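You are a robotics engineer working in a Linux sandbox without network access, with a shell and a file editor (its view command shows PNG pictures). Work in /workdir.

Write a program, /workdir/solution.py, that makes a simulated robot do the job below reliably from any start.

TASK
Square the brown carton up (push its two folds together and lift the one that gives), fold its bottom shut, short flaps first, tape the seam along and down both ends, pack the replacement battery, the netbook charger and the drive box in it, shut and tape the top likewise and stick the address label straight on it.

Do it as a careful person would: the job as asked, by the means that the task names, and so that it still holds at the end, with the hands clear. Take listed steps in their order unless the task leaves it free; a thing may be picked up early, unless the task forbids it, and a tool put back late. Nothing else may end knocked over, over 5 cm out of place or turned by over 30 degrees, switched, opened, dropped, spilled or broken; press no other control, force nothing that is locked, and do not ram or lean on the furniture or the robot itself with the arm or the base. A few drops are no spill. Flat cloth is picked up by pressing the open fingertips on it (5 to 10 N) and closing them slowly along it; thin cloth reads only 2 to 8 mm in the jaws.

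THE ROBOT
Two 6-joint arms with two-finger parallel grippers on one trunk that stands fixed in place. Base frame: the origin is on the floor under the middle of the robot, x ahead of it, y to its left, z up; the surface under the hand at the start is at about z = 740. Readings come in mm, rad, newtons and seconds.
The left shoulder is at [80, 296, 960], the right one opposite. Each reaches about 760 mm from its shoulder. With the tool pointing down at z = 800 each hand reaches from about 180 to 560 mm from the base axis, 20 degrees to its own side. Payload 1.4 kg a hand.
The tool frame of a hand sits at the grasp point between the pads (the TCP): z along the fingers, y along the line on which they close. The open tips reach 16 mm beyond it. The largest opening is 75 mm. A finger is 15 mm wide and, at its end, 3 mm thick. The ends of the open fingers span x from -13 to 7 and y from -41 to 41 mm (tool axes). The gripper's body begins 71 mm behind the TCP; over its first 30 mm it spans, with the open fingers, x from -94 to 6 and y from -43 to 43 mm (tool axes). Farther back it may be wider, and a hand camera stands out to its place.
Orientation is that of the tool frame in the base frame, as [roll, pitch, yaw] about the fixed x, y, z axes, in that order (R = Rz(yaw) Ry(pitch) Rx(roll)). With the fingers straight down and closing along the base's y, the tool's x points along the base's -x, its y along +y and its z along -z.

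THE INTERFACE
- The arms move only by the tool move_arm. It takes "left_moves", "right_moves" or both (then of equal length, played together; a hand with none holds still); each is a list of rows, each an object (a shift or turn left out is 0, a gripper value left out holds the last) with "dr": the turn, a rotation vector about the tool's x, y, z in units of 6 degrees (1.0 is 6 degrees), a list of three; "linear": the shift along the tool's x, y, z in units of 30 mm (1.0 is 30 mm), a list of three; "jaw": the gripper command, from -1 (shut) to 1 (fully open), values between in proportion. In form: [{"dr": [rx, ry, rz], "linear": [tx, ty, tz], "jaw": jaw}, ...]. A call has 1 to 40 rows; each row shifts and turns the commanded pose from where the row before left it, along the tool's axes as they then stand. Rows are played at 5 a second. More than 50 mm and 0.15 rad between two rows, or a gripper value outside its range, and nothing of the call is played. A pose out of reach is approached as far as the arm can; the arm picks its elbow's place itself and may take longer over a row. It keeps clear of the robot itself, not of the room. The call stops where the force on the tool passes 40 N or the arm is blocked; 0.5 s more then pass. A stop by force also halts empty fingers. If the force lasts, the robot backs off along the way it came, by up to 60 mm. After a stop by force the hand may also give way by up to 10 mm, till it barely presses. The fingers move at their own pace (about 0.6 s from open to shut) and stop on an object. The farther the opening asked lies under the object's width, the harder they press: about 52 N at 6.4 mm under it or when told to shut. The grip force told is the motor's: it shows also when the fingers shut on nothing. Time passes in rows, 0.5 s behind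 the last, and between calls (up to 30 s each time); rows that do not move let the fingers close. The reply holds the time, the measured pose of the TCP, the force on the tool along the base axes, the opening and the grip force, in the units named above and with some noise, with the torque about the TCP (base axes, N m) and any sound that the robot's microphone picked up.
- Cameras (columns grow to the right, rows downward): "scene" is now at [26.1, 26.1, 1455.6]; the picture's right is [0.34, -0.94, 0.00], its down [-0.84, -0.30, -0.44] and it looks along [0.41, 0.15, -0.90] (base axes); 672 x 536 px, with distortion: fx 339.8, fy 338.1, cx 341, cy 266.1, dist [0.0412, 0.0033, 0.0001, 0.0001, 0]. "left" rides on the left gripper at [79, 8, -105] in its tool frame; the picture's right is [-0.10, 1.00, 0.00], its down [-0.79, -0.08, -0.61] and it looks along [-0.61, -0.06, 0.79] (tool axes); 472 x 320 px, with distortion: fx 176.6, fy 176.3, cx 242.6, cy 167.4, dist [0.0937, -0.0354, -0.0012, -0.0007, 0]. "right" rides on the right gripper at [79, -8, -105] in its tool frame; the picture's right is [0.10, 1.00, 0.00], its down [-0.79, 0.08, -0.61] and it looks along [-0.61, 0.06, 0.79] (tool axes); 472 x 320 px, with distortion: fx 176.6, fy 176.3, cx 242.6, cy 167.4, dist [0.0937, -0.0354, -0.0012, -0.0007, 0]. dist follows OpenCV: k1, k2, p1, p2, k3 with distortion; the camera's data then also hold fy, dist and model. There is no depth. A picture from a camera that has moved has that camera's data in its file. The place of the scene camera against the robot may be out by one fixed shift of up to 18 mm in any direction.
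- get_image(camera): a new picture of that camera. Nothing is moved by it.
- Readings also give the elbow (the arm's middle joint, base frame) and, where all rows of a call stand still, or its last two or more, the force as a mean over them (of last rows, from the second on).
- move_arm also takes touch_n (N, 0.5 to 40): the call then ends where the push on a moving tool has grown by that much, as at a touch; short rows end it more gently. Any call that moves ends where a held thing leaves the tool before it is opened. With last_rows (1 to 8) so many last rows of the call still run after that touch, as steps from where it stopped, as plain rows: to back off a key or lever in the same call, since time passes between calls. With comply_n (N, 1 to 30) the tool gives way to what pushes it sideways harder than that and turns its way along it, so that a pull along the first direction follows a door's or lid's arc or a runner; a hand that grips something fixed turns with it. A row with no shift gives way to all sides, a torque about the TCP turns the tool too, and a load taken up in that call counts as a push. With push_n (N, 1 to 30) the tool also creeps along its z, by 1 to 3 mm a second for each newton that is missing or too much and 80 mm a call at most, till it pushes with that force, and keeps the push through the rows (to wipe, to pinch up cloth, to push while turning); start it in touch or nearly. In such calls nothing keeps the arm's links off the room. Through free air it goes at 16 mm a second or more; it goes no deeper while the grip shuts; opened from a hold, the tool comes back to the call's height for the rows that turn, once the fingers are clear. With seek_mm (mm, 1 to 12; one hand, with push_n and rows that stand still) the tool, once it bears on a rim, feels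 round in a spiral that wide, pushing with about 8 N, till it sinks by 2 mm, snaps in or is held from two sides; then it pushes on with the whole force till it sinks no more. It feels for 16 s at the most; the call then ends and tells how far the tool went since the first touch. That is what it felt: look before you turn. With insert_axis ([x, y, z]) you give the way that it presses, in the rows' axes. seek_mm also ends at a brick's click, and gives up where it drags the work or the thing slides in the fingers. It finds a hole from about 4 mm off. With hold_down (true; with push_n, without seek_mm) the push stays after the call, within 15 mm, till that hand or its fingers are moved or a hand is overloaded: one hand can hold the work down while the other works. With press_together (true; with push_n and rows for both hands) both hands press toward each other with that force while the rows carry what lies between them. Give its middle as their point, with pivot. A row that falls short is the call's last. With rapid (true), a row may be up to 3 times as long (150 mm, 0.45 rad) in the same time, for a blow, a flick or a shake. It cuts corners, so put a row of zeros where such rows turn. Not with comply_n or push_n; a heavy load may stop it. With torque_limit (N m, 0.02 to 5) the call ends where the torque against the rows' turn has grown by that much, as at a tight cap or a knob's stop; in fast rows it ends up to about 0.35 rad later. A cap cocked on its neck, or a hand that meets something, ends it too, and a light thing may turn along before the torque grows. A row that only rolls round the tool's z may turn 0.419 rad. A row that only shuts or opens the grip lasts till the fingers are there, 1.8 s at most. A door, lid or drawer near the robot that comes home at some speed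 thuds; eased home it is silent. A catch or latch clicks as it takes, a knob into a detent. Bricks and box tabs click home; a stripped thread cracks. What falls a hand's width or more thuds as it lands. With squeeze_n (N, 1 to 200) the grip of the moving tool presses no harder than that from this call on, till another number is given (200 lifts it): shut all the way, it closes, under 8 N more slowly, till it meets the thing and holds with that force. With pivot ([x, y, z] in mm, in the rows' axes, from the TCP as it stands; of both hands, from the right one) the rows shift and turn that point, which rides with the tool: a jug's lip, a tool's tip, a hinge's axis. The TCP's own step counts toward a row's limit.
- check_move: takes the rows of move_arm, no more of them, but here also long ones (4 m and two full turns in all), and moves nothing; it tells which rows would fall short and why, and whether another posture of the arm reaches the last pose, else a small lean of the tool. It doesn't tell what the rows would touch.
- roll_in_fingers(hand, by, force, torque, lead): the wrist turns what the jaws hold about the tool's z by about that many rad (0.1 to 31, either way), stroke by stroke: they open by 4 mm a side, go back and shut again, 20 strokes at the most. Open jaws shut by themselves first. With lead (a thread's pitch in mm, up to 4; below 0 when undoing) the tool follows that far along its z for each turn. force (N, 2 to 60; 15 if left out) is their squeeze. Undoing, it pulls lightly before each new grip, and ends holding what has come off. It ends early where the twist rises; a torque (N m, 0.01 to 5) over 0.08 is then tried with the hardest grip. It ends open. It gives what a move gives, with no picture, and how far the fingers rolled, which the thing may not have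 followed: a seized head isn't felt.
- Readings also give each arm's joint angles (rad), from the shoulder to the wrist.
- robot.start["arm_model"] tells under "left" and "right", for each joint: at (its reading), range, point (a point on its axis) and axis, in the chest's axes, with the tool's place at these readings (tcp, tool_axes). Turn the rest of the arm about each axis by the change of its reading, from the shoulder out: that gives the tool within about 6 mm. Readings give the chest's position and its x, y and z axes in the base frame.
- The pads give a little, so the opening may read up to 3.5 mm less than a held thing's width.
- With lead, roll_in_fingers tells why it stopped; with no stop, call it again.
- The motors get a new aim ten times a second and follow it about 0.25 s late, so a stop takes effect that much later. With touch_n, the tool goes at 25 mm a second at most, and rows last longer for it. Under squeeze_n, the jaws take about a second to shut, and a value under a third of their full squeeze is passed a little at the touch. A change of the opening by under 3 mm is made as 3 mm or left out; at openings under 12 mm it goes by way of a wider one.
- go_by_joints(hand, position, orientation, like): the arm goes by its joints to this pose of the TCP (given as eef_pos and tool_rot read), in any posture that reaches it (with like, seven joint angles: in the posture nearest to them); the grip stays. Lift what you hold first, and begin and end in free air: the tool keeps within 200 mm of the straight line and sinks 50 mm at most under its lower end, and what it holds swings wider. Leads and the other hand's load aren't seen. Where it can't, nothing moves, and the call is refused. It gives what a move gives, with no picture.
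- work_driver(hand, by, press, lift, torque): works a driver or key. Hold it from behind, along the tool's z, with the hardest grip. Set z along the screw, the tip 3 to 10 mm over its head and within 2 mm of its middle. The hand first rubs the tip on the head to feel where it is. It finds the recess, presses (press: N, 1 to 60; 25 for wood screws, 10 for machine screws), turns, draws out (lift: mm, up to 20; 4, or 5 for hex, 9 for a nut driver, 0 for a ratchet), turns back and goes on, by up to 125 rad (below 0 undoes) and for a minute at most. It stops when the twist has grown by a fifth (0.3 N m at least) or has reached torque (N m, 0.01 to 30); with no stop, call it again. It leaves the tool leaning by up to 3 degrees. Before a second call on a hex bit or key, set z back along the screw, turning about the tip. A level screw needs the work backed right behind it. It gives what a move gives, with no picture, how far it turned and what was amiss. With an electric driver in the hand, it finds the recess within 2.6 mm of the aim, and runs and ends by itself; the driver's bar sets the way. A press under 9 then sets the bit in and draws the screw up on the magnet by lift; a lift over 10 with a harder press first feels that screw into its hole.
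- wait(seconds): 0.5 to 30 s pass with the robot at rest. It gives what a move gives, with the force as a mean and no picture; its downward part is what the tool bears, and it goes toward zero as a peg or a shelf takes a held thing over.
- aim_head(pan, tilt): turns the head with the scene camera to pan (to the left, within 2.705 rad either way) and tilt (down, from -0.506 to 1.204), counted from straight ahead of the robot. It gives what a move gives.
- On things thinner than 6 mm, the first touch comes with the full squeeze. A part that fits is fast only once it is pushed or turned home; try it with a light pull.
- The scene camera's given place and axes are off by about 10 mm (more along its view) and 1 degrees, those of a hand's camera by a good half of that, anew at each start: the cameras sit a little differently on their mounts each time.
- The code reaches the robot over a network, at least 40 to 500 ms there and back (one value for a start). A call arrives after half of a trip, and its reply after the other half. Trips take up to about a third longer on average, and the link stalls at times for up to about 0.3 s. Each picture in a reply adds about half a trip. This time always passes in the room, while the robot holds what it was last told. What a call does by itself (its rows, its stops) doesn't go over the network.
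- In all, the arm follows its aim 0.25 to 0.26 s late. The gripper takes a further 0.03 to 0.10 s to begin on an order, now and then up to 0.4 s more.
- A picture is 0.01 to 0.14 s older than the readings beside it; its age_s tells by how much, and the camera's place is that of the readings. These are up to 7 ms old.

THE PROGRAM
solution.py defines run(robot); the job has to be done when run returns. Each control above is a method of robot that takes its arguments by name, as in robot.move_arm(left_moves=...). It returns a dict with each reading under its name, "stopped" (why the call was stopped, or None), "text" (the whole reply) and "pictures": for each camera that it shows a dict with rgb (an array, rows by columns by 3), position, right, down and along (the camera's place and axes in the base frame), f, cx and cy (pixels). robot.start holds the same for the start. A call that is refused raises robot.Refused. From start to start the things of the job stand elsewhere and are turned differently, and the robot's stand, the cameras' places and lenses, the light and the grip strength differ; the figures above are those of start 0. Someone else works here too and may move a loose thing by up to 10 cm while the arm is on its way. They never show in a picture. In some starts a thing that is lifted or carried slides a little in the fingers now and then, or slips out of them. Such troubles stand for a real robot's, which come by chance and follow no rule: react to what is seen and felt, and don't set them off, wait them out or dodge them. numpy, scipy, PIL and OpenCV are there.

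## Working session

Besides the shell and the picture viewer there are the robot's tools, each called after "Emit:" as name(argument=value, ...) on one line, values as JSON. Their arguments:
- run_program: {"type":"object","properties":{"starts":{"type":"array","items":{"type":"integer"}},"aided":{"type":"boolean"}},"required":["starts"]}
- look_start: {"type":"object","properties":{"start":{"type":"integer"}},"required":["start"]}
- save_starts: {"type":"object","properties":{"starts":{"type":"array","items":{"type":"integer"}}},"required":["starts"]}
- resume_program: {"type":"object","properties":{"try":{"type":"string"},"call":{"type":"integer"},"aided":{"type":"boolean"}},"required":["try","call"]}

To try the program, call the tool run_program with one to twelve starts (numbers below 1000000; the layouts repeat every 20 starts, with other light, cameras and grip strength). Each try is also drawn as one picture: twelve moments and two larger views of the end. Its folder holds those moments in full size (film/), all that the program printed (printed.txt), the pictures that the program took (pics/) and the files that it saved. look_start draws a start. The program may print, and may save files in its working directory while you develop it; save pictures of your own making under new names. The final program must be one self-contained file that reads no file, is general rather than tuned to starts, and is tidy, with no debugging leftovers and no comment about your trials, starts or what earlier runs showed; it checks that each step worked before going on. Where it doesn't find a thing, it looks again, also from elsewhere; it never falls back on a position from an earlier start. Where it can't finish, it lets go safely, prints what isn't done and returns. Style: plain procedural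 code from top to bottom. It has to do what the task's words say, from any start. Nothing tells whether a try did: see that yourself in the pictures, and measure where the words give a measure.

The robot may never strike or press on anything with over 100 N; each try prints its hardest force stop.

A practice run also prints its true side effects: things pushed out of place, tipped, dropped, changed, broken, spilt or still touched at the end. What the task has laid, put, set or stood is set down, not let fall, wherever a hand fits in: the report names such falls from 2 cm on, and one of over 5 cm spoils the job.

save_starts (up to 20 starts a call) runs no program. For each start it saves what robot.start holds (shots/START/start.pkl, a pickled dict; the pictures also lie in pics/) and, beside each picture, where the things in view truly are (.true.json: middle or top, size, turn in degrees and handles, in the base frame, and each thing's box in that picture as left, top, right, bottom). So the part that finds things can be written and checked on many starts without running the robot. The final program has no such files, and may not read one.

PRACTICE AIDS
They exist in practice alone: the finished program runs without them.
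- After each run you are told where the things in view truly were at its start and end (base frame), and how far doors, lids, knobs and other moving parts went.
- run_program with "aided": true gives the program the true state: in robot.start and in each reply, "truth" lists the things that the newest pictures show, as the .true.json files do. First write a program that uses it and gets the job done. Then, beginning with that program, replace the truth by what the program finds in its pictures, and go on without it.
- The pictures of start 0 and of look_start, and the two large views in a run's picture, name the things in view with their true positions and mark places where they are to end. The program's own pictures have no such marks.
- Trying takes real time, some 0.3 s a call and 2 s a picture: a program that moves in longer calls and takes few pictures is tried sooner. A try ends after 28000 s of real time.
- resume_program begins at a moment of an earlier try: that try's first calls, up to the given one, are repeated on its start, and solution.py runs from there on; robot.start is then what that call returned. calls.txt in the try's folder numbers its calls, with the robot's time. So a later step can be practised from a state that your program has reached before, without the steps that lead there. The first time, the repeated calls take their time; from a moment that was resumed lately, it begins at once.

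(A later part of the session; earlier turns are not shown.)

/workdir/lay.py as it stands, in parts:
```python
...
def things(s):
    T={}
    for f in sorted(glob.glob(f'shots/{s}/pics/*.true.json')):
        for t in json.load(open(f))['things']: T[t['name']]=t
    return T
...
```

```bash
cd /workdir; for f in collect sq2 fork turn flap fold gun tape e34 e35 e36; do echo "#### $f"; cat exp/$f.py; done
```

```text
#### collect
MOUNT = {side: (vec(79, 8 * s, -105), axes_of(vec(-0.10 * s, 1, 0), vec(-0.79, -0.08 * s, -0.61), vec(-0.61, -0.06 * s, 0.79)))
         for side, s in (("left", 1), ("right", -1))}
def survey_poses(arm, targets, count):
    q = np.random.default_rng(1).uniform([-0.3, -0.1, 0.6, -0.3, 0.6, -1.8], [1.3, 1.1, 2.1, 1.4, 2.55, 1.8], (12000, 6))
    p, R = true_pose(arm.side, q, arm.cal)
    d = (targets - (p + R @ MOUNT[arm.side][0])[:, None]) @ (R @ MOUNT[arm.side][1])
    u, v = d[..., 0] / np.maximum(d[..., 2], 1), d[..., 1] / np.maximum(d[..., 2], 1)
    seen = (np.abs(u) < 1.05) & (v > -0.75) & ((v < -0.05) | ((np.abs(u) > 0.35 + v * 1.1) & (v < 0.6)))
    worth = (seen * np.minimum(1, 330 / size(d))).sum(1) * (ease_of(arm, (p, R)) > 40) * (p[:, 2] > 850)
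    best = np.argsort(-worth)[:250]
    chosen = [best[0]]
    while len(chosen) < count:
        apart = size((q[best, None] - q[chosen]) * vec(2, 2, 2, 1.5, 1.5, 0.7)).min(1)
        chosen.append(best[np.argmax(apart * worth[best])])
    order = [chosen.pop(0)]
    while chosen:
        order.append(chosen.pop(int(np.argmin(size(q[chosen] - q[order[-1]])))))
    return list(zip(p[order], R[order]))
def run(robot):
    L,R=connect(robot)
    for t in robot.start.get('truth') or []: DBG.T[t['name']]=t
    call('aim_head',pan=0,tilt=1.0)
    room['all']=[(vec(450,0,740),np.eye(3),vec(400,700,85))]; room['carton leaflet']=[(vec(800,150,873),np.eye(3),vec(190,300,133))]
    for a in (L,R): park(a)
    call('wait',seconds=0.6); snap('scene','scene0'); room.clear(); truth_room()
    T=DBG.T; P=[]
    for n in ('replacement battery','netbook charger','drive box','label feeder','red tape gun'):
        if n in T: P+=[np.array(T[n]['centre'],float)]*2
    c,u,w=frame(); P+=[c+u*a+w*b+Z*745 for a in (-110,250) for b in (-110,110)]
    for a in (L,R):
        for i,pose in enumerate(survey_poses(a,np.array(P),9)):
            travel(a,pose); call('wait',seconds=0.5); snap(a.side,'%s%d'%(a.side,i))
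            if i in (2,6): snap('scene','scene_%s%d'%(a.side,i))
        park(a)
    pickle.dump(DBG.T,open('T.pkl','wb'))
#### sq2
def tz(a): return (pose_of(a)[0]+pose_of(a)[1]@vec(-3,0,16))[2]
def square(L,R):
    call('aim_head',pan=0,tilt=1.0); call('get_image',camera='scene'); truth_room()
    for a in (L,R): park(a)
    call('get_image',camera='scene'); truth_room()
    L.jaw,R.jaw=0,50
    c,u,w=frame(); D=tool_axes(-Z,-w)
    RL=turn(w,-30)@D; edge=vec(-3,25*np.sign(u@D[:,1]),16); R.point=edge
    def right(p,tilt=18): T=turn(w,tilt)@D; return p-T@edge,T
    def left(p): return p-RL@TIP,RL
    def both(pl,pr,step=8,fl=0*Z,fr=0*Z,hold=0,**k):
        return follow((L,line(L.goal,left(pl),step)+[left(pl)]*hold,fl),(R,line(R.goal,right(pr),step)+[right(pr)]*hold,fr),**k)
    pl=c-u*113+Z*741; pr=c+u*250+Z*741
    travel(L,left(pl+Z*25-u*6)); travel(R,right(pr+Z*25+u*6)); settle(L,R)
    both(pl-Z*9-u*6,pr-Z*9+u*6,5,learn=False,rest=2)
    zl,zr=tz(L),(pose_of(R)[0]+pose_of(R)[1]@edge)[2]
    pl=pl+Z*(zl-741+1.5); pr=pr+Z*(zr-741+8)
    both(pl-u*7+Z*3,pr+u*7+Z*3,3,learn=False); 
    both(pl-u*6,pr+u*6,3,learn=False); settle(R,L,within=1.0)
    both(pl,pr,3,u*6,-u*6,3,learn=False); print('heights',zl,zr,tz(L)-zl,(pose_of(R)[0]+pose_of(R)[1]@edge)[2]-zr)
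    both(pl,pr,3,u*20,-u*20,3,learn=False)
    for h in (10,20): both(pl,pr+Z*h,3,u*21,-u*21,3,learn=False); carton('lift'); brief(R)
    if ang()<5: raise Trouble('flat')
    A=c+u*110+Z*(zr+2); F=c-u*110+Z*(zr+2)
    def arc(th):
        h=A+140*(u*np.cos(np.radians(th))+Z*np.sin(np.radians(th)))
        return right(h+u*np.interp(th,[0,90],[0,3])-Z*np.interp(th,[20,90],[0,4]),np.interp(th,[20,90],[18,3])), unit(F-h)
    last=10
    for th,f in ((15,14),(25,8),(45,6),(70,5),(90,5),(100,6)):
        path=[arc(t)[0] for t in np.arange(last+2.5,th+.1,2.5)]; last=th
        d=arc(th)[1]
        if th>80: d=unit(d-Z*(0.6 if th==90 else 2))
        follow((L,[L.goal]*len(path),u*f*(-d@u)),(R,path,d*f),learn=False); carton('th%d'%th); brief(R)
    go(L,L.goal[0]-u*25+Z*40,push=0*Z,learn=False); go(L,L.goal[0]-u*90+Z*90); carton('left away'); 
    for th in (115,138):
        path=[arc(t)[0] for t in np.arange(last+2.5,th+.1,2.5)]; last=th
        follow((R,path,-Z*5),learn=False); carton('th%d'%th); brief(R)
    call('wait',seconds=3)
    follow((R,[arc(t)[0] for t in np.arange(135,92,-2.5)],-Z*1),learn=False); carton('back')
    go(R,R.goal[0]+u*15+Z*40,push=0*Z,learn=False); R.point=TIP; carton('off')
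#### fork
def fork_turn(arm,c,u,c1,u1,psi=50,rest_z=856):
    """lying carton, flaps toward -w; stand it up with these flaps on top"""
    w=np.cross(Z,u); H=c-w*45; H[2]=884.5
    room['carton']=[(c,np.column_stack([u,w,Z]),vec(113,116,73))]
    yaw=np.degrees(np.arctan2(np.cross(u,u1)[2],u@u1)); w1=np.cross(Z,u1)
    def tool(u,psi,al,ro): return turn(u,-psi)@tool_axes(np.cross(Z,u)*np.cos(np.radians(al))+u*np.sin(np.radians(al)),u*ro)
    def ab(u,psi): w=np.cross(Z,u); return turn(u,-psi)@w,turn(u,-psi)@Z
    a,b=ab(u,psi); p1=H-w*14+Z*4-16*a-37.5*b
    H1=c1+w1*71.5; H1[2]=rest_z+45; a1,b1=ab(u1,85); p3=H1-a1*46
    best=(-99,)
    for al in range(-30,31,10):
        for ro in (1,-1):
            e=min(ease_of(arm,P,touching=('carton',),jaw=j) for P,j in (((p1,tool(u,psi,al,ro)),75),((p1-a*50,tool(u,psi,al,ro)),75),((p3+Z*40,tool(u1,85,al,ro)),0)))-abs(al)/4
            if e>best[0]: best=(e,al,ro)
    print(best); al,ro=best[1:]; T=tool(u,psi,al,ro); T1=tool(u1,85,al,ro); arm.jaw=75
    travel(arm,(p1-a*55,T)); settle(arm); go(arm,p1,step=8); settle(arm); cshow('fork'); snap(arm.side,'f0')
    arm.jaw=0; follow((arm,line(arm.goal,(p1+b*36+Z*15,T),7)),ramp=75,learn=False,squeeze_n=25); cshow('closed'); print(arm.width); snap(arm.side,'f1')
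    go(arm,arm.goal[0]+Z*50,step=10); cshow('up')
    go(arm,p3+Z*40,T1,step=12); cshow('hang'); print(arm.width); snap('scene','f2')
    go(arm,p3,step=6); cshow('down'); brief(arm)
    set_jaw(arm,30); cshow('open'); go(arm,p3-T1[:,2]*70,step=10); cshow('free')
#### turn
def cpose():
    T=DBG.T; f=np.array(T['brown carton']['centre']); 
    b=T['brown carton back wall']; n=-unit(b['axis']); v=f-np.array(b['centre']); v=unit(v-n*(v@n))
    return (f+np.array(b['centre']))/2, np.column_stack([np.cross(v,n),v,n])
def cshow(tag=''):
    c,C=cpose(); print(f'#{DBG.n} {tag} c',c,'u',(C[:,0]*100).round(),'n',(C[:,2]*100).round(),angles())
def wall_grip(inward,d,gam,cam):
    z=inward*np.cos(np.radians(gam))+d*np.sin(np.radians(gam))
    return tool_axes(z,cam*(inward*np.sin(np.radians(gam))-d*np.cos(np.radians(gam))))
NOBODY=np.array([[0,0,-999,1.]])
def turn_over(L,R,c0,u,total,c1,u1=None,force=6,lift=900):
    yaw=0 if u1 is None else np.degrees(np.arctan2(np.cross(u,u1)[2],u@u1))
    stations=[(c0,np.eye(3))]+[(np.r_[(c0+(c1-c0)*k)[:2],lift],turn(Z,yaw*k)@turn(u,total*k)) for k in np.linspace(0,1,5)]+[(c1,turn(Z,yaw)@turn(u,total))]
    G={}
    for arm,inward in ((L,u),(R,-u)):
        best=(-99,)
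        for gam in (20,30,40):
            for cam in (1,-1):
                for de in range(0,360,10):
                    T0=wall_grip(inward,turn(u,de)@-Z,gam,cam); e=99
                    if cam<0 and gam>30: continue
                    for c,M in stations:
                        T=M@T0; e=min(e,ease_of(arm,(c-M@inward*113-T@TIP,T),partner=NOBODY,jaw=55,touching=('table',)))
                        if e<best[0]: break
                    if e>best[0]: best=(e,T0,gam,cam,de)
        print(arm.side,round(best[0]),best[2:]); G[arm.side]=(inward,best[1]); arm.jaw=55
    def at(arm,c,M,off=0):
        inward,T0=G[arm.side]; T=M@T0
        return c-M@inward*(113+off)-T@vec(-3,0,16),T
    I=np.eye(3); room['carton']=[(c0,np.column_stack([u,np.cross(Z,u),Z]),vec(113,116,c0[2]-740))]
    for a in (L,R): travel(a,at(a,c0,I,30))
    settle(L,R); cshow('pre')
    follow(*[(a,line(a.goal,at(a,c0,I,4),6)) for a in (L,R)])
    follow(*[(a,[at(a,c0,I,3)]*5,G[a.side][0]*force) for a in (L,R)],learn=False); cshow('held'); brief(L); brief(R)
    for i,(s0,s1) in enumerate(zip(stations,stations[1:])):
        follow(*[(a,[at(a,c,M,3) for c,M in line(s0,s1,14)],s1[1]@G[a.side][0]*force) for a in (L,R)],learn=False); cshow('st%d'%i)
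    brief(L); brief(R)
    c,M=stations[-1]
    follow(*[(a,[at(a,c-Z*4,M,3)]*3) for a in (L,R)],learn=False); cshow('down')
    follow(*[(a,[at(a,c,M,3)]*3+line(at(a,c,M,3),at(a,c,M,35),8),0*Z) for a in (L,R)],learn=False); cshow('free')
#### flap
def cframe():
    call('get_image',camera='scene'); T=DBG.T; c,C=cpose(); a=np.radians(T['brown carton']['yaw']); u=vec(np.cos(a),np.sin(a),0)
    return c,u*np.sign(-u[1]),np.cross(Z,u*np.sign(-u[1]))
def arc_point(hinge,inward,th,r): return hinge+r*(Z*np.cos(np.radians(th))+inward*np.sin(np.radians(th)))
def best_tool(a,tips,zs,xs,touching=('carton',),partner=None,jaw=None,at=TIP):
    best=(-999,)
    for cost,z in zs:
        for x in xs:
            T=tool_axes(z,x); e=99
            for p in tips:
                e=min(e,ease_of(a,(p-T@at,T),touching=touching,partner=partner,jaw=jaw))
                if min(e,25)-cost<best[0]: break
            if min(e,25)-cost>best[0]: best=(min(e,25)-cost,T,e,z,x)
    print('  tool',a.side,round(best[2]),best[3],best[4]); return best[1]
#### fold
TOOLS=[tool_axes(turn(Z,az)@turn(Y,-tilt)@-Z,turn(Z,az)@turn(Y,-tilt)@turn(Z,roll)@X) for tilt in (0,15,30,45,60,72)
       for az in (range(0,360,30 if tilt<40 else 20) if tilt else (0,)) for roll in range(0,360,30)]
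SHANK=np.r_[2:6,8:20]
def ranked(arm,spots,cost,jaw=0,at=TIP,keep=25,tools=TOOLS):
    """spots: (tip position, thin boxes that only the fingertips may touch)"""
    out=[]
    for T in tools:
        k=cost(T)
        if k>30: continue
        e=30; bodies=[]
        for p,boxes in spots:
            q,m=joints_for(arm,p-T@at,T); e=min(e,np.degrees(m)*1.5)
            if e<0: break
            b=body(arm,q,jaw); bodies.append(b); g=gaps(b); g[:12]=gaps(b[:12],skip=('carton',)); e=min(e,g.min())
            for box in boxes: e=min(e,10+3*box_gap(b[SHANK],box).min(),box_gap(b[20:],box).min())
            if e<0: break
        else: out.append((e-k,T,bodies,e))
    return sorted(out,key=lambda o:-o[0])[:keep]
def best_pair(A,B):
    best=(-999,)
    for a in A:
        for b in B:
            if a[0]+b[0]+min(a[0],b[0])>best[0]:
                gap=min((ball_gap(p,q)+12*(np.arange(len(p))<12)).min() for p,q in zip(a[2],b[2]))
                s=a[0]+b[0]+min(a[0],b[0])+3*min(gap-45,0)
                if s>best[0]: best=(s,a,b,gap)
    print('  pair',[(round(o[3]),round(o[0]),(o[1][:,2]*10).round(),(o[1][:,0]*10).round()) for o in best[1:3]],round(best[3]))
    return best[1][1],best[2][1]
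def flap_axes(inw,th): return Z*np.cos(np.radians(th))+inw*np.sin(np.radians(th)),inw*np.cos(np.radians(th))-Z*np.sin(np.radians(th))
def flap_box(hinge,inw,th,half):
    a,n=flap_axes(inw,th); return hinge+a*35,np.column_stack([a,np.cross(n,a),n]),vec(35,half,1.5)
def fold_pair(L,R,c,out,zh,long,top,torque,hold,offs=0):
    """out: outward direction of the left hand's flap"""
    side=np.cross(Z,out); side=side*np.sign(side[1]) if long else side
    half,reach=(110,71.5) if long else (68,111.5)
    S=[(L,-out,c+out*reach+Z*zh,side*offs),(R,out,c-out*reach+Z*zh,-side*offs)]
    def tip_at(inw,hinge,off,th):
        a,n=flap_axes(inw,th); return hinge+off+a*np.interp(th,[0,90,135],[58,46 if long else 50,54])-n*4
    fixed=[] if long else [flap_box(c+s*side*71.5+Z*(zh+4),-s*side,0,110) for s in (1,-1)]
    C=np.column_stack([out,np.cross(Z,out),Z]); room['carton']=[(c+Z*(zh+740)/2,C,vec(reach,half+3,(zh-740)/2))]
    lists=[]
    for a,inw,hinge,off in S:
        spots=[(tip_at(inw,hinge,off,th),fixed+[flap_box(h,i,max(th,0),half) for _,i,h,_ in S]) for th in (-20,0,45,90,min(top,135))[:5-long]]
        if not long: room.pop('carton',0)
        lists.append(ranked(a,spots,lambda T:12*np.linalg.norm(T[:,2]-unit(inw*.6-Z))))
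    Ts=best_pair(*lists)
    room['carton']=[(c+Z*(zh+72+740)/2,C,vec(reach,half+3,(zh+72-740)/2))]
    for (a,inw,hinge,off),T in zip(S,Ts):
        a.jaw=0; travel(a,(tip_at(inw,hinge,off,-25)-T@TIP,T))
    settle(L,R)
    def sweep(ths,f):
        return follow(*[(a,[(tip_at(inw,hinge,off,th)-T@TIP,T) for th in ths],flap_axes(inw,ths[-1])[1]*f*torque/0.05) for (a,inw,hinge,off),T in zip(S,Ts)],learn=False,rest=0)
    sweep(np.linspace(-25,0,5)[1:],0); last=0
    for th in list(range(10,top-4,10))+[top,top]:
        moves=[]
        for (a,inw,hinge,off),T in zip(S,Ts):
            n0,n1=flap_axes(inw,last)[1],flap_axes(inw,th)[1]; f=felt(a); model=[torque/0.05*min(t/45,1) for t in (last,th)]
            f=turn(np.cross(Z,inw),th-last)@(0.75*f+0.25*n0*model[0])+n1*(model[1]-model[0]); f=f*min(1,14/np.linalg.norm(f))
            moves.append((a,[(tip_at(inw,hinge,off,t)-T@TIP,T) for t in np.linspace(last,th,4)[1:]],f))
        follow(*moves,learn=False); last=th
        print(th,angles(),*[x for a in (L,R) for x in (felt(a),(pose_of(a)[0]-a.goal[0]).round())])
    call('wait',seconds=hold); cshow('held')
    sweep(np.linspace(top,top-60,7)[1:],0); sweep(np.linspace(top-60,top-75,3)[1:],0)
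    follow(*[(a,line(a.goal,(a.goal[0]-inw*40-a.goal[1][:,2]*60,a.goal[1]))) for a,inw,_,_ in S],learn=False); cshow('off')
def flap_tip(hinge,inw,th,r=50):
    a,n=flap_axes(inw,th); return hinge+a*r-n*4
def fold_long(L,R,c,out,zh):
    half,reach=110,71.5
    S={'left':(L,-out,c+out*reach+Z*zh),'right':(R,out,c-out*reach+Z*zh)}
    C=np.column_stack([out,np.cross(Z,out),Z]); room['carton']=[(c+Z*(zh+740)/2,C,vec(reach,half+3,(zh-740)/2))]
    lists=[]
    for k,(a,inw,hinge) in S.items():
        up=[flap_box(h,i,0,half) for _,i,h in S.values()]; opp=up[k=='left']
        fold=[(flap_tip(hinge,inw,th),[opp,flap_box(hinge,inw,max(th,0),half)]) for th in (-20,0,90)]
        anvil=[(hinge-inw*4-Z*12,up)]*3
        lists.append(ranked(a,fold+anvil if k=='left' else anvil+fold,lambda T:14*np.linalg.norm(T[:,2]-unit(inw-Z*.8))))
    Ts=dict(zip(SIDES,best_pair(*lists)))
    room['carton']=[(c+Z*(zh+72+740)/2,C,vec(reach,half+3,(zh+72-740)/2))]
    def at(a,p): return p-Ts[a.side]@TIP,Ts[a.side]
    for a,inw,hinge in S.values():
        a.jaw=0; travel(a,at(a,flap_tip(hinge,inw,-20)))
    for ka,kb in (SIDES,SIDES[::-1]):
        (a,inw,hinge),(b,_,hb)=S[ka],S[kb]; back=at(b,hb+inw*4-Z*12)
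        follow((a,line(a.goal,at(a,flap_tip(hinge,inw,-20)),10)),(b,line(b.goal,at(b,hb+inw*18-Z*12),10))); settle(L,R)
        follow((a,line(a.goal,at(a,flap_tip(hinge,inw,0)),6)),(b,line(b.goal,back,6))); last=0
        for th in (5,10,15,20,25,30,37,45,55,65,75,85,92,92):
            n0,n1=flap_axes(inw,last)[1],flap_axes(inw,th)[1]; model=[np.interp(t,[0,18,30,90],[0,8,7,7]) for t in (last,th)]
            f=turn(np.cross(Z,inw),th-last)@(0.75*felt(a)+0.25*n0*model[0])+n1*(model[1]-model[0]); f=f*min(1,14/np.linalg.norm(f))
            follow((a,[at(a,flap_tip(hinge,inw,t)) for t in np.linspace(last,th,3)[1:]],f),(b,[back]*2,-inw*(f@inw)),learn=False); last=th
            cc,CC=cpose(); print(th,angles(),(cc-c)[:2].round(),(CC[:2,0]*100).round(),felt(a),(pose_of(a)[0]-a.goal[0]).round(),felt(b),(pose_of(b)[0]-b.goal[0]).round())
        call('wait',seconds=20)
        follow((a,[at(a,flap_tip(hinge,inw,t)) for t in np.linspace(85,25,7)],0*Z),(b,[back]*7,0*Z),learn=False)
        follow((a,line(a.goal,at(a,flap_tip(hinge,inw,-20)),10)),(b,line(b.goal,at(b,hb+inw*18-Z*12),10)),learn=False); cshow('off')
    follow(*[(a,line(a.goal,(a.goal[0]-a.goal[1][:,2]*60,a.goal[1]))) for a,inw,_ in S.values()])
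def drag_by_flap(a,c,inw,zh,c1,deg):
    p=c-inw*71.5+Z*(zh+48); M=turn(Z,deg); p1=c1+M@(p-c); best=(-999,)
    for s in (1,-1):
        for k in (-.5,-.25,0,.25,.5):
            T=tool_axes(-Z+np.cross(Z,inw)*k,s*np.cross(Z,inw)); e=min(ease_of(a,P,touching=('carton',),jaw=30) for P in ((p,T),(p+Z*50,T),(p1,M@T),(p1+Z*50,M@T)))
            if e>best[0]: best=(e,T)
    T=best[1]; a.jaw=40; travel(a,(p+Z*50,T)); settle(a); go(a,p,step=8); settle(a); set_jaw(a,0,squeeze_n=20); print('pinch',best[0],a.width)
    follow((a,[(c+(c1-c)*k+turn(Z,deg*k)@(p-c)+Z*2,turn(Z,deg*k)@T) for k in eased(14)])); settle(a); set_jaw(a,40); go(a,p1+Z*55,step=10); cshow('dragged')
#### gun
ROLLER=vec(142,-50,0); GCOM=vec(20,0,0)
def grip(beta,camside,gx=-55):
    z=vec(np.sin(np.radians(beta)),0,-np.cos(np.radians(beta)))
    return vec(gx,-17.5,0),tool_axes(z,camside*X)
def hand_for(o,G,gr): return o+G@gr[0],G@gr[1]
def gun_from(arm,gr):
    p,R=pose_of(arm); G=R@gr[1].T; return p-G@gr[0],G
def roller_pose(r,s,eps):
    e=np.radians(eps); gx=-(np.cos(e)*s+np.sin(e)*Z); gz=np.cross(Z,s); G=np.column_stack([gx,np.cross(gz,gx),gz])
    return r-G@ROLLER,G
def take(R,gr):
    g,G=gunframe(); p,T=hand_for(g,G,gr); R.jaw=50
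    follow((R,swing(R,R.goal,(p-T[:,2]*70,T)))); settle(R); go(R,p,step=10); settle(R); set_jaw(R,0)
    R.load=(4.5,gr[1].T@(GCOM-gr[0]))
def put(R,gr,o,G):
    p,T=hand_for(o,G,gr)
    go(R,R.goal[0]+Z*25,step=8); go(R,p+Z*25,T); settle(R); go(R,p,step=6); R.load=None; go(R,p,learn=False); set_jaw(R,50); go(R,p-T[:,2]*80)
def regrasp(R):
    g,G=gunframe(); g1=grip(0,-1,-60); take(R,g1)
    G2=turn(Z,50); put(R,g1,g+G@vec(35,9,0)-G2@vec(35,9,0),G2)
    call('get_image',camera='right'); print(DBG.T['red tape gun'])
    gr=grip(30,1); g,G=gunframe(); p,T=hand_for(g,G,gr)
    follow((R,swing(R,R.goal,(p-T[:,2]*70+Z*30,T))))
    take(R,gr); brief(R); print(R.width,DBG.T['red tape gun'])
    go(R,R.goal[0]+Z*150,step=12)
    return gr
GUN_BALLS=np.array([(x,-17.5,0,18) for x in range(-140,-20,22)]+[(35+28*np.cos(a),9+28*np.sin(a),0,36) for a in np.arange(6)*np.pi/3]+[(105,-20,z,18) for z in(-15,15)]+[(142,-50,z,13) for z in(-17,0,17)],float)
def hold_gun(R,gr):
    R.holds=np.c_[(GUN_BALLS[:,:3]-gr[0])@gr[1],GUN_BALLS[:,3]]; room.pop('red tape gun',None)
#### tape
def take(R,gr,g=None,G=None):
    if g is None: g,G=gunframe()
    p,T=hand_for(g,G,gr); R.jaw=50; room.pop('red tape gun',None)
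    room['gun']=[(g+G@vec(35,9,0),G,vec(54,54,29)),(g+G@vec(-90,-17,0),G,vec(66,11,15)),(g+G@vec(120,-35,0),G,vec(35,27,29))]
    travel(R,(p-T[:,2]*60,T)); settle(R); go(R,p,step=10); settle(R); set_jaw(R,0,squeeze_n=200); room.pop('gun')
    R.load=(4.5,gr[1].T@(GCOM-gr[0])); print('took',R.width)
def regrasp(R,gr):
    call('get_image',camera='scene'); g,G=gunframe(); g1=grip(0,-1,-60); take(R,g1)
    G2=turn(Z,50); g2=g+G@vec(35,9,0)-G2@vec(35,9,0); put(R,g1,g2,G2)
    call('get_image',camera='right')
    if not hasattr(DBG,'dry'): g2,G2=gunframe()
    take(R,gr,g2,G2); hold_gun(R,gr); go(R,R.goal[0]+Z*120,step=12)
def hold_pose(c,s,top,along,dz=0):
    T=tool_axes(-Z-s*0.75,s); return c+s*along+Z*(top+dz)-T@vec(-6,0,16),T
def hold_flaps(a,c,s,top,along=55):
    a.jaw=50; travel(a,hold_pose(c,s,top,along,55)); settle(a); a.jaw=30
    follow((a,line(a.goal,hold_pose(c,s,top,along),6),-Z*16),ramp=50,learn=False); follow((a,[a.goal]*2,-Z*17),learn=False)
def taper(R,gr,c,s,top):
    R.point=gr[1].T@(ROLLER-gr[0]); n=np.cross(Z,s)
    P=lambda a,z,e: hand_for(*roller_pose(c+s*a+Z*(top+z),s,e),gr)
    st=[None]
    def mv(a,z,e,fa=0,fz=0,step=5,tag=''):
        k0=st[0]; k1=vec(a,z,e); st[0]=k1
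        m=int(np.ceil(max(np.linalg.norm((k1-k0)[:2])/step,abs(k1-k0)[2]/2.5,2)))
        follow((R,[P(*(k0+(k1-k0)*i/m)) for i in range(1,m+1)],s*fa+Z*fz),learn=False)
        o,G=gun_from(R,gr); r=o+G@ROLLER-c-Z*top; f=felt(R); call('get_image',camera='scene'); cc,CC=cpose()
        print(DBG.n,tag,(a,z,e),'at',vec(r@s,r@n,r[2]).round(),'e%.0f'%np.degrees(np.arcsin(-G[2,0])),'f',vec(f@s,f@n,f[2]).round(),'c',vec((cc-c)@s,(cc-c)@n,cc[2]).round(),angles())
    return P,st,mv
def taper(R,gr,c,s,top,off):
    R.point=gr[1].T@(ROLLER-gr[0]); n=np.cross(Z,s); F=np.column_stack([s,n,Z])
    P=lambda a,z,e: hand_for(*roller_pose(c+s*a+Z*(top+z)+F@off,s,e),gr)
    st=[None]
    def where():
        o,G=gun_from(R,gr); return (o+G@ROLLER-c-Z*top)@F-off,G
    def mv(a,z,e,fa=0,fz=0,step=5,learn=False):
        k0=st[0]; k1=vec(a,z,e); st[0]=k1
        m=int(np.ceil(max(np.linalg.norm((k1-k0)[:2])/step,abs(k1-k0)[2]/2.5,2)))
        follow((R,[P(*(k0+(k1-k0)*i/m)) for i in range(1,m+1)],s*fa+Z*fz),learn=learn,rest=2)
        r,G=where(); f=felt(R); call('get_image',camera='scene'); cc,CC=cpose()
        print(DBG.n,(a,z,e),'at',r.round(),'e%.0f'%np.degrees(np.arcsin(-G[2,0])),'f',(f@F).round(),'c',((cc-c)@F).round(),angles().replace('lw:87',''))
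        return r
    return P,st,mv
#### e34
def run(robot):
    L,R,_=restore(robot,'040_start3/ck_c'); gr=grip(30,1)
    c,u,w=cframe(); c[2]=0; s=-u; top=904; room['carton']=[(c+Z*842,np.column_stack([u,w,Z]),vec(113,73,102))]
    park(L); regrasp(R,gr); checkpoint('a')
    P,st,mv=taper(R,gr,c,s,top)
    travel(R,P(-150,-50,78)); settle(R); st[0]=vec(-150,-50,78)
    hold_flaps(L,c,s,top); cshow('held'); brief(L); snap('left','l0'); checkpoint('b')
    c,u,w=cframe(); c[2]=0; s=-u; P,st,mv=taper(R,gr,c,s,top); st[0]=vec(-150,-50,78)
    mv(-128,-50,78); mv(-124,-50,78,7); mv(-124,-25,75,7,2); mv(-124,0,72,7,3); mv(-121,8,70,6,-3); mv(-112,12,68,3,-10); mv(-80,12,66,3,-13); snap('left','l1'); snap('scene','s1')
    L.jaw=30; go(L,L.goal[0]+Z*40+s*30,push=0*Z,learn=False); go(L,L.goal[0]+Z*20+s*90,learn=False); mv(-60,12,65,3,-13); snap('left','l2'); checkpoint('c',c=c,s=s)
    print([n for n in DBG.T if 'carton' not in n])
#### e35
def run(robot):
    L,R,_=restore(robot,'041_start3/ck_b'); gr=grip(30,1); top=904
    c,u,w=cframe(); c[2]=0; s=-u; off=vec(0,10,0); P,st,mv=taper(R,gr,c,s,top,off); st[0]=vec(-150,-50,78)
    mv(-138,-52,78,learn=True); settle(R); mv(-128,-52,78,1); r=mv(-128,-52,78,4); off[0]+=r[0]+125
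    mv(-125,-35,76,4,1); mv(-125,-15,74,3,1); mv(-125,-8,73,0,1); mv(-124,14,72,0,1); mv(-110,15,70,1,0); snap('left','l0')
    mv(-108,12,70,1,-5); mv(-100,12,69,1,-12); mv(-70,12,66,1,-12); mv(-55,12,65,1,-12); snap('left','l1'); checkpoint('a',c=c,s=s,off=off)
    L.jaw=30; go(L,L.goal[0]+Z*40+s*30,push=0*Z,learn=False); go(L,L.goal[0]+Z*20+s*90,learn=False); snap('left','l2'); park(L)
    mv(0,12,57,1,-12); mv(50,12,50,1,-12); mv(90,12,44,1,-11); mv(102,12,43,1,-1); checkpoint('b',c=c,s=s,off=off); snap('scene','s1')
    mv(124,12,42,1,0); mv(126,-10,42,0,-1); mv(125,-30,44,-1,-1); mv(125,-48,45,-1,-1); snap('scene','s2'); checkpoint('c',c=c,s=s,off=off)
    mv(125,-50,52,-1,-1); mv(125,-50,62,0,-2);  mv(135,-55,72,0,-2); mv(165,-50,72,0,0); snap('scene','s3'); checkpoint('d')
#### e36
def run(robot):
    L,R,_=restore(robot,'042_start3/ck_d'); c,u,w=cframe(); s=-u; c[2]=0
    snap('scene','s0'); print(1)
    go(R,R.goal[0]+Z*40+s*20,step=8); go(R,R.goal[0]+Z*90,step=8); snap('scene','s1'); print(2)
    R.point=TIP; park(R); snap('scene','s2'); print(3)
    look(L,c+s*270+Z*980,c+s*110+Z*880,'l0',lift=0.45)
    park(L); R.holds=()
    look(L,c+s*0+w*20+Z*1130,c+Z*900,'l1',lift=0.45)
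```

View /workdir/start0/pics/000_scene.png

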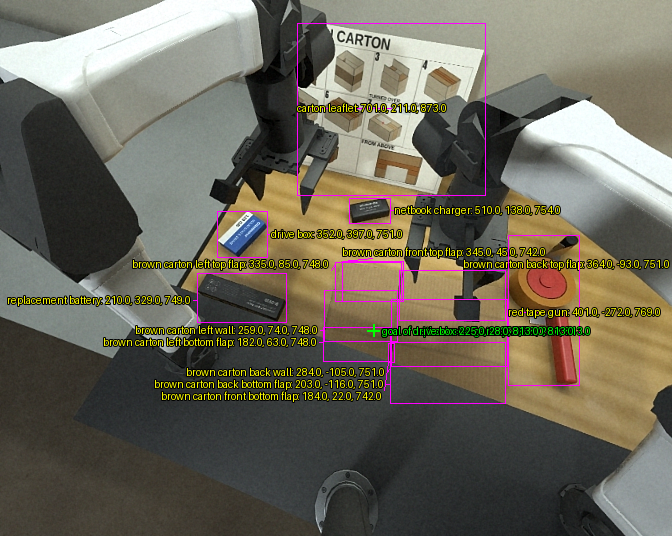

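```bash
cd /workdir; cat off.py vo.py t1.py t3.py lay.py scan9.py scan10.py montage.py; python3 lay.py 2>&1 | tail -30
```

```text
for f in ('kin','motion','room'): exec(open(f'/workdir/src/{f}.py').read())
np.set_printoptions(precision=1,suppress=True,linewidth=170)
bot.arms={s:SimpleNamespace(side=s,bias=np.zeros(6),drive=np.zeros(6),cal=np.zeros(15),load=None,holds=(),push=np.zeros(3),point=TIP,jaw=40.,q=vec(-0.95,0,1.25,1.2,np.pi/2,0)) for s in SIDES}
L,R=bot.arms['left'],bot.arms['right']
"""offline vision helpers"""
exec(open('/workdir/off.py').read())
for f in ('things','vision'): exec(open(f'/workdir/src/{f}.py').read())
import pickle,time,sys,glob
from montage import montage
NAMES={'battery':'replacement battery','charger':'netbook charger','drive box':'drive box','feeder':'label feeder','gun':'red tape gun','leaflet':'carton leaflet','flat carton':'brown carton'}
def load_view(path,camera):
    d=pickle.load(open(path,'rb'))
    for h,a in bot.arms.items(): vars(a).update({k:v for k,v in d['arms'][h].items() if k!='cal'})
    v=view_from({'pictures':{camera:d['p']}},camera); v.rgb=d['p']['rgb']; v.truth=d.get('truth'); return v
def drawn(view,k=2,shown=None,crop=True):
    im=cv2.resize(view.rgb[:,:,::-1],None,fx=k,fy=k,interpolation=cv2.INTER_CUBIC); mask=open_pixels(view); pose=camera_pose(view); U=[]
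    cs=cv2.findContours((cv2.resize(mask,None,fx=k,fy=k)>.99).astype('u1'),cv2.RETR_LIST,cv2.CHAIN_APPROX_SIMPLE)[0]; cv2.drawContours(im,cs,-1,(255,0,255),1)
    for t in shown or things.values():
        m=edge_marks(view,t,mask,3); e=edge_errors(view,pose,parts_of(t),m)
        for u,e_,w in zip(m.pixels+m.normal*e[:,None],e,m.weight):
            u=(u+.5)*k-.5; U.append(u); cv2.circle(im,tuple((u*16).astype(int)),14,(0,255,0) if abs(e_)<1 and w>.2 else (0,0,255),-1,cv2.LINE_AA,4)
    if crop and U: lo=np.maximum(np.min(U,0)-25,0).astype(int); hi=(np.max(U,0)+25).astype(int); im=im[lo[1]:hi[1],lo[0]:hi[0]]
    return im
def truth_of(run):
    T={}
    for f in sorted(glob.glob(f'/workdir/runs/{run}/*.pkl')):
        d=pickle.load(open(f,'rb'))
        for t in d.get('truth') or []: T[t['name']]=t
    return T
def state_err(t,T):
    q=T.get(NAMES[t.name])
    if not q: return vec(np.nan,np.nan,np.nan)
    return vec(*(t.state[:2]-q['centre'][:2]),(t.state[2]-q['yaw']+90)%180-90)
exec(open('vo.py').read()); ims=[]
for s in map(int,sys.argv[1:]):
    things.clear(); v=load_view(f'runs/044_start{s}/scene0.pkl','scene'); t0=time.time(); find_all(v); T=truth_of(f'044_start{s}')
    print(s,'%.0fs'%(time.time()-t0),*['%s %.2f/%.2f %s'%(t.name[:3],*t.info,state_err(t,T).round()) for t in things.values()]); ims.append(drawn(v,2))
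montage(ims[:4],'tmp/m.png',2,0.85)
exec(open('vo.py').read())
def load_run(s):
    things.clear(); bot.scene_cal[:]=0
    for a in (L,R): a.cal=np.zeros(15)
    v=load_view(f'runs/044_start{s}/scene0.pkl','scene'); H=[load_view(f'runs/044_start{s}/{h}{i}.pkl',h) for h in SIDES for i in range(9)]
    return v,H
if __name__=='__main__':
  for s in map(int,sys.argv[1:]):
    v,H=load_run(s); find_all(v); t0=time.time(); T=truth_of(f'044_start{s}'); print(s,[round(t.info[0]*100) for t in things.values()])
    f=calibrate(v,H); print('  %.0fs'%(time.time()-t0),(np.array(f)*100).round().astype(int),'nudge',np.array([size(h.nudge[:3]) for h in H]).max().round(1),np.degrees([size(h.nudge[3:]) for h in H]).max().round(2))
    print('  ',*['%s%s'%(t.name[:3],state_err(t,T).round()) for t in things.values()])
    for a in (L,R): print('  ',np.degrees(a.cal[:6]),a.cal[6:12].round(),np.degrees(a.cal[12:]))
    pickle.dump(dict(scene=bot.scene_cal,cal={a.side:a.cal for a in (L,R)},states={n:t.state for n,t in things.items()},nudge=[h.nudge for h in H]),open(f'tmp/ba{s}.pkl','wb'))
import json,glob,pickle,numpy as np,cv2
def things(s):
    T={}
    for f in sorted(glob.glob(f'shots/{s}/pics/*.true.json')):
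        for t in json.load(open(f))['things']: T[t['name']]=t
    return T
def rect(c,sx,sy,yaw):
    a=np.radians(yaw); u=np.array([np.cos(a),np.sin(a)]); v=np.array([-u[1],u[0]])
    return np.array([c[:2]+i*u*sx/2+j*v*sy/2 for i,j in((1,1),(1,-1),(-1,-1),(-1,1))])
def shapes(s):
    T=things(s); S={}
    for n,t in T.items():
        if 'size' not in t or 'centre' not in t: continue
        c=np.array(t['centre']); a=np.radians(t['yaw']); u=np.array([np.cos(a),np.sin(a),0])
        if n=='brown carton': S[n]=rect(c+u*70,360,233,t['yaw'])
        else: S[n]=rect(c,t['size'][0],t['size'][1],t['yaw'])
    return T,S
if __name__=='__main__':
    k=.22; tiles=[]
    for s in range(20):
        T,S=shapes(s); im=np.full((int(800*k),int(1250*k),3),255,np.uint8)
        px=lambda p:np.int32(np.round(np.c_[(550-p[:,1])*k,(850-p[:,0])*k]))
        for x in range(100,900,100): cv2.polylines(im,[px(np.array([[x,550],[x,-700]]))],0,(230,230,230))
        for y in range(-600,600,100): cv2.polylines(im,[px(np.array([[0,y],[900,y]]))],0,(230,230,230) if y else (170,170,170))
        for n,p in S.items():
            col={'brown carton':(30,100,160),'red tape gun':(0,0,255),'drive box':(255,0,0),'label feeder':(0,140,0),'address label':(0,200,0)}.get(n,(0,0,0) if n in('replacement battery','netbook charger') else (200,0,200))
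            cv2.polylines(im,[px(p)],1,col,1)
        cv2.putText(im,str(s),(2,12),0,.45,(0,0,0)); im[-1]=im[:,-1]=0; tiles.append(im)
    cv2.imwrite('tmp/m.png',np.vstack([np.hstack(tiles[i:i+5]) for i in range(0,20,5)]))
exec(open('off.py').read()); exec(open('exp/gun.py').read())
K=np.array([(-125,-45,72),(-125,12,68),(-55,12,64),(30,12,54),(100,12,44),(125,12,44),(125,-48,44)])
R.jaw=22; PARK=body(L,vec(-1.3,0,1.25,1.2,np.pi/2,0))
TOOLS=np.array([tool_axes(turn(Z,az)@turn(Y,-tilt)@-Z,turn(Z,az)@turn(Y,-tilt)@turn(Z,roll)@X) for tilt in (0,20,35,50,62)
       for az in (range(0,360,30) if tilt else (0,)) for roll in range(0,360,45)])
G=[]
for beta in (0,15,30,45):
    gr=grip(beta,1,-50); hold_gun(R,gr); G.append((beta,gr,R.holds))
def stack(P): return np.array([p for p,_ in P]),np.array([r for _,r in P])
def ev(xc,yc,az,top):
    s=turn(Z,az)@X; n=np.cross(s,Z); c=vec(xc,yc,0); best=(-9,)
    C=np.column_stack([s,-n,Z]); room['carton']=[(c+Z*(top+740)/2,C,vec(113,73,(top-740)/2))]
    for beta,gr,R.holds in G:
        P=stack([hand_for(*roller_pose(c+s*k[0]+Z*(top+k[1]),s,k[2]),gr) for k in K])
        e=ease_of(R,P,('carton','table'),PARK).min()
        if e<max(best[0],5): continue
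        B=body(R,joints_for(R,*P)[0])
        T=np.array([tool_axes(-Z-s*np.tan(np.radians(t)),s*k) for t in (15,25,37,50,60) for k in (1,-1)])
        h1=max(ease_of(L,(c+s*a+Z*top-T@TIP,T),('carton',),B[:3].reshape(-1,4),40).max() for a in (40,70))
        h2=max(ease_of(L,(c+s*a+n*52+Z*top-TOOLS@TIP,TOOLS),('carton',),B[4:].reshape(-1,4),0).max() for a in (-40,20,70))
        best=max(best,(round(min(e,h1,h2)),beta,round(e),round(h1),round(h2)))
    return best
if __name__=='__main__':
  for xc in (340,380,420,460,500):
    print('x',xc)
    for yc in (-240,-160,-80,0,80):
        res=[]
        for az in range(75,181,15):
            a,b=ev(xc,yc,az,905),ev(xc,yc,az,835)
            if max(a[0],b[0])>3: res.append('%d:%s/%s'%(az,a[0],b[0])+('(b%d %d %d %d)'%a[1:] if len(a)>1 else ''))
        if res: print('   y',yc,*res)
exec(open('off.py').read())
PARK={a.side:body(other(a),vec(-1.3,0,1.25,1.2,np.pi/2,0)) for a in (L,R)}
def fork(arm,c,u,psi,al,ro,off):
    w=np.cross(Z,u); H=c-w*45+Z*884.5+u*off
    room['carton']=[(c+Z*813,np.column_stack([u,w,Z]),vec(113,116,73))]
    M=turn(u,-psi); T=M@tool_axes(w*np.cos(np.radians(al))+u*np.sin(np.radians(al)),u*ro); a,b=M@w,M@Z
    p1=H-w*14+Z*4-16*a-37.5*b
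    P=np.array([p1,p1-a*50,p1+b*36+Z*15,p1+b*36+Z*65])
    return ease_of(arm,(P,np.array([T]*4)),('carton',),PARK[arm.side],75)
if __name__=='__main__':
  for yaw in (-110,-90,-65,-45,-20,0):
    u=turn(Z,yaw)@X; print('yaw',yaw)
    for xc in (250,290,330,370,410):
        res=[]
        for yc in (-150,-75,0,100):
            best=max((round(fork(arm,vec(xc,yc,0),u,psi,0,ro,off).min()),arm.side[0],psi,ro,off) for arm in (L,R) for psi in (45,50,55) for ro in (1,-1) for off in (-20,0,20))
            res.append('%4d:%3d %s%d %2d %3d'%((yc,)+best))
        print('  x',xc,*res)
  u=-Y
  for xc in (250,290,330,370):
    for arm in (L,R):
      for ro in (1,-1):
        w=X;c=vec(xc,0,0);H=c-w*45+Z*884.5;M=turn(u,-50); T=M@tool_axes(w,u*ro); a,b=M@w,M@Z; p1=H-w*14+Z*4-16*a-37.5*b
        q,m=joints_for(arm,p1,T); B=body(arm,q,75); print(xc,arm.side,ro,np.degrees(q).round(),round(np.degrees(m)),box_gap(B,CHEST).min().round(),box_gap(B,CHEST).argmin(),box_gap(B,NECK).min().round(),box_gap(B,NECK).argmin())
import sys,cv2,numpy as np
def montage(files,out,cols=3,scale=1.0,labels=None):
    ims=[cv2.imread(f) if isinstance(f,str) else f for f in files]
    ims=[cv2.resize(i,None,fx=scale,fy=scale,interpolation=cv2.INTER_AREA if scale<1 else cv2.INTER_CUBIC) for i in ims]
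    h=max(i.shape[0] for i in ims);w=max(i.shape[1] for i in ims)
    rows=(len(ims)+cols-1)//cols
    M=np.zeros((rows*h,cols*w,3),np.uint8)
    for k,i in enumerate(ims):
        r,c=divmod(k,cols); M[r*h:r*h+i.shape[0],c*w:c*w+i.shape[1]]=i
        t=labels[k] if labels else (files[k].split('/')[-1] if isinstance(files[k],str) else str(k))
        cv2.putText(M,t,(c*w+4,r*h+14),0,0.45,(0,255,255),1)
    cv2.imwrite(out,M)
if __name__=='__main__':
    montage(sys.argv[4:],sys.argv[1],int(sys.argv[2]),float(sys.argv[3]))
```

```bash
cd /workdir; python3 lay.py; python3 - <<'E'
from lay import *
for s in range(20):
    T=things(s)
    f=lambda n:('%4.0f %4.0f %4.0f'%(*T[n]['centre'][:2],T[n]['yaw'])) if n in T else '   -    -    -'
    print('%2d'%s,'|'.join(f(n) for n in('brown carton','label feeder','red tape gun','carton leaflet','replacement battery','netbook charger','drive box')))
E
```

```text
 0  264   34  -82|   -    -    -| 401 -272   11| 701  211  -87| 210  329   90| 510  138  -58| 352  397  164
 1  499   41  -82|   -    -    -|   -    -    -|   -    -    -| 592  375  123| 398  332  -49| 472  218   -6
 2  312  -74  -90| 539 -207  -71|   -    -    -| 708   96  -90| 327  268  -34| 259  147  160| 487  159  113
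 3  420  -30  -90| 676 -190  -90| 464 -406   10|   -    -    -| 490  289  -27| 488  151   -9| 614   28  123
 4  258  -77  -65| 604 -248  -94|   -    -    -| 709   70  -90| 287  257 -142| 301  116 -121| 479  121  -20
 5  390   -6 -105| 569 -160 -105| 469 -430   -4|   -    -    -| 387  358  150| 255  175  107| 561  193   71
 6  403 -139  -86| 636 -308 -111| 488 -522   16|   -    -    -| 514  214 -147| 635  -60  -18| 589   70   74
 7  362 -119  -90|   -    -    -| 493 -474   17| 725   79  -91| 343  239   -1| 376   96 -121| 497   57   52
 8    -    -    -| 599 -163 -109| 395 -389   19| 709  170  -90| 404  261    4| 545  170   39| 316  173  -10
 9  289  -14  -73| 641 -280  -80| 494 -459    4|   -    -    -| 461  287   60| 324  166 -153| 512  -49   77
10  390   67  -78| 626   -5  -78| 541 -311  -10|   -    -    -| 450  335  -80| 314  295  126| 581  272 -164
11  479 -156  -94| 689 -300  -96| 517 -503    7|   -    -    -| 404  262  -84| 456   55  -30| 546  187  164
12  286   38 -103| 549 -128 -107| 364 -343   -2|   -    -    -| 292  344  177| 341  240 -108| 503   83   93
13  249  105  -74| 531 -182  -98| 460 -357    2|   -    -    -| 371  323  168| 498   48  109| 516  206  175
14  320   70  -90| 576  -90  -90| 364 -306   10|   -    -    -| 511  298 -144| 235  308  162| 510  169 -165
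15  450  -11  -76|   -    -    -| 438 -338   11|   -    -    -| 418  206 -160| 306  412  -66| 632   93   71
16  353  -77  -89|   -    -    -|   -    -    -|   -    -    -| 551  205 -134| 356  208  -80| 559 -105 -162
17  370  -80  -90| 626 -240  -90| 414 -456   10|   -    -    -| 327  221  169| 532 -115  102| 537  171  152
18  379 -128  -85|   -    -    -|   -    -    -|   -    -    -| 358  147  107| 515   52 -170| 621  -40  -24
19  392 -122  -81| 593 -258  -86| 431 -497   11|   -    -    -| 401  237  -82| 274  152  131| 547   57  140
```

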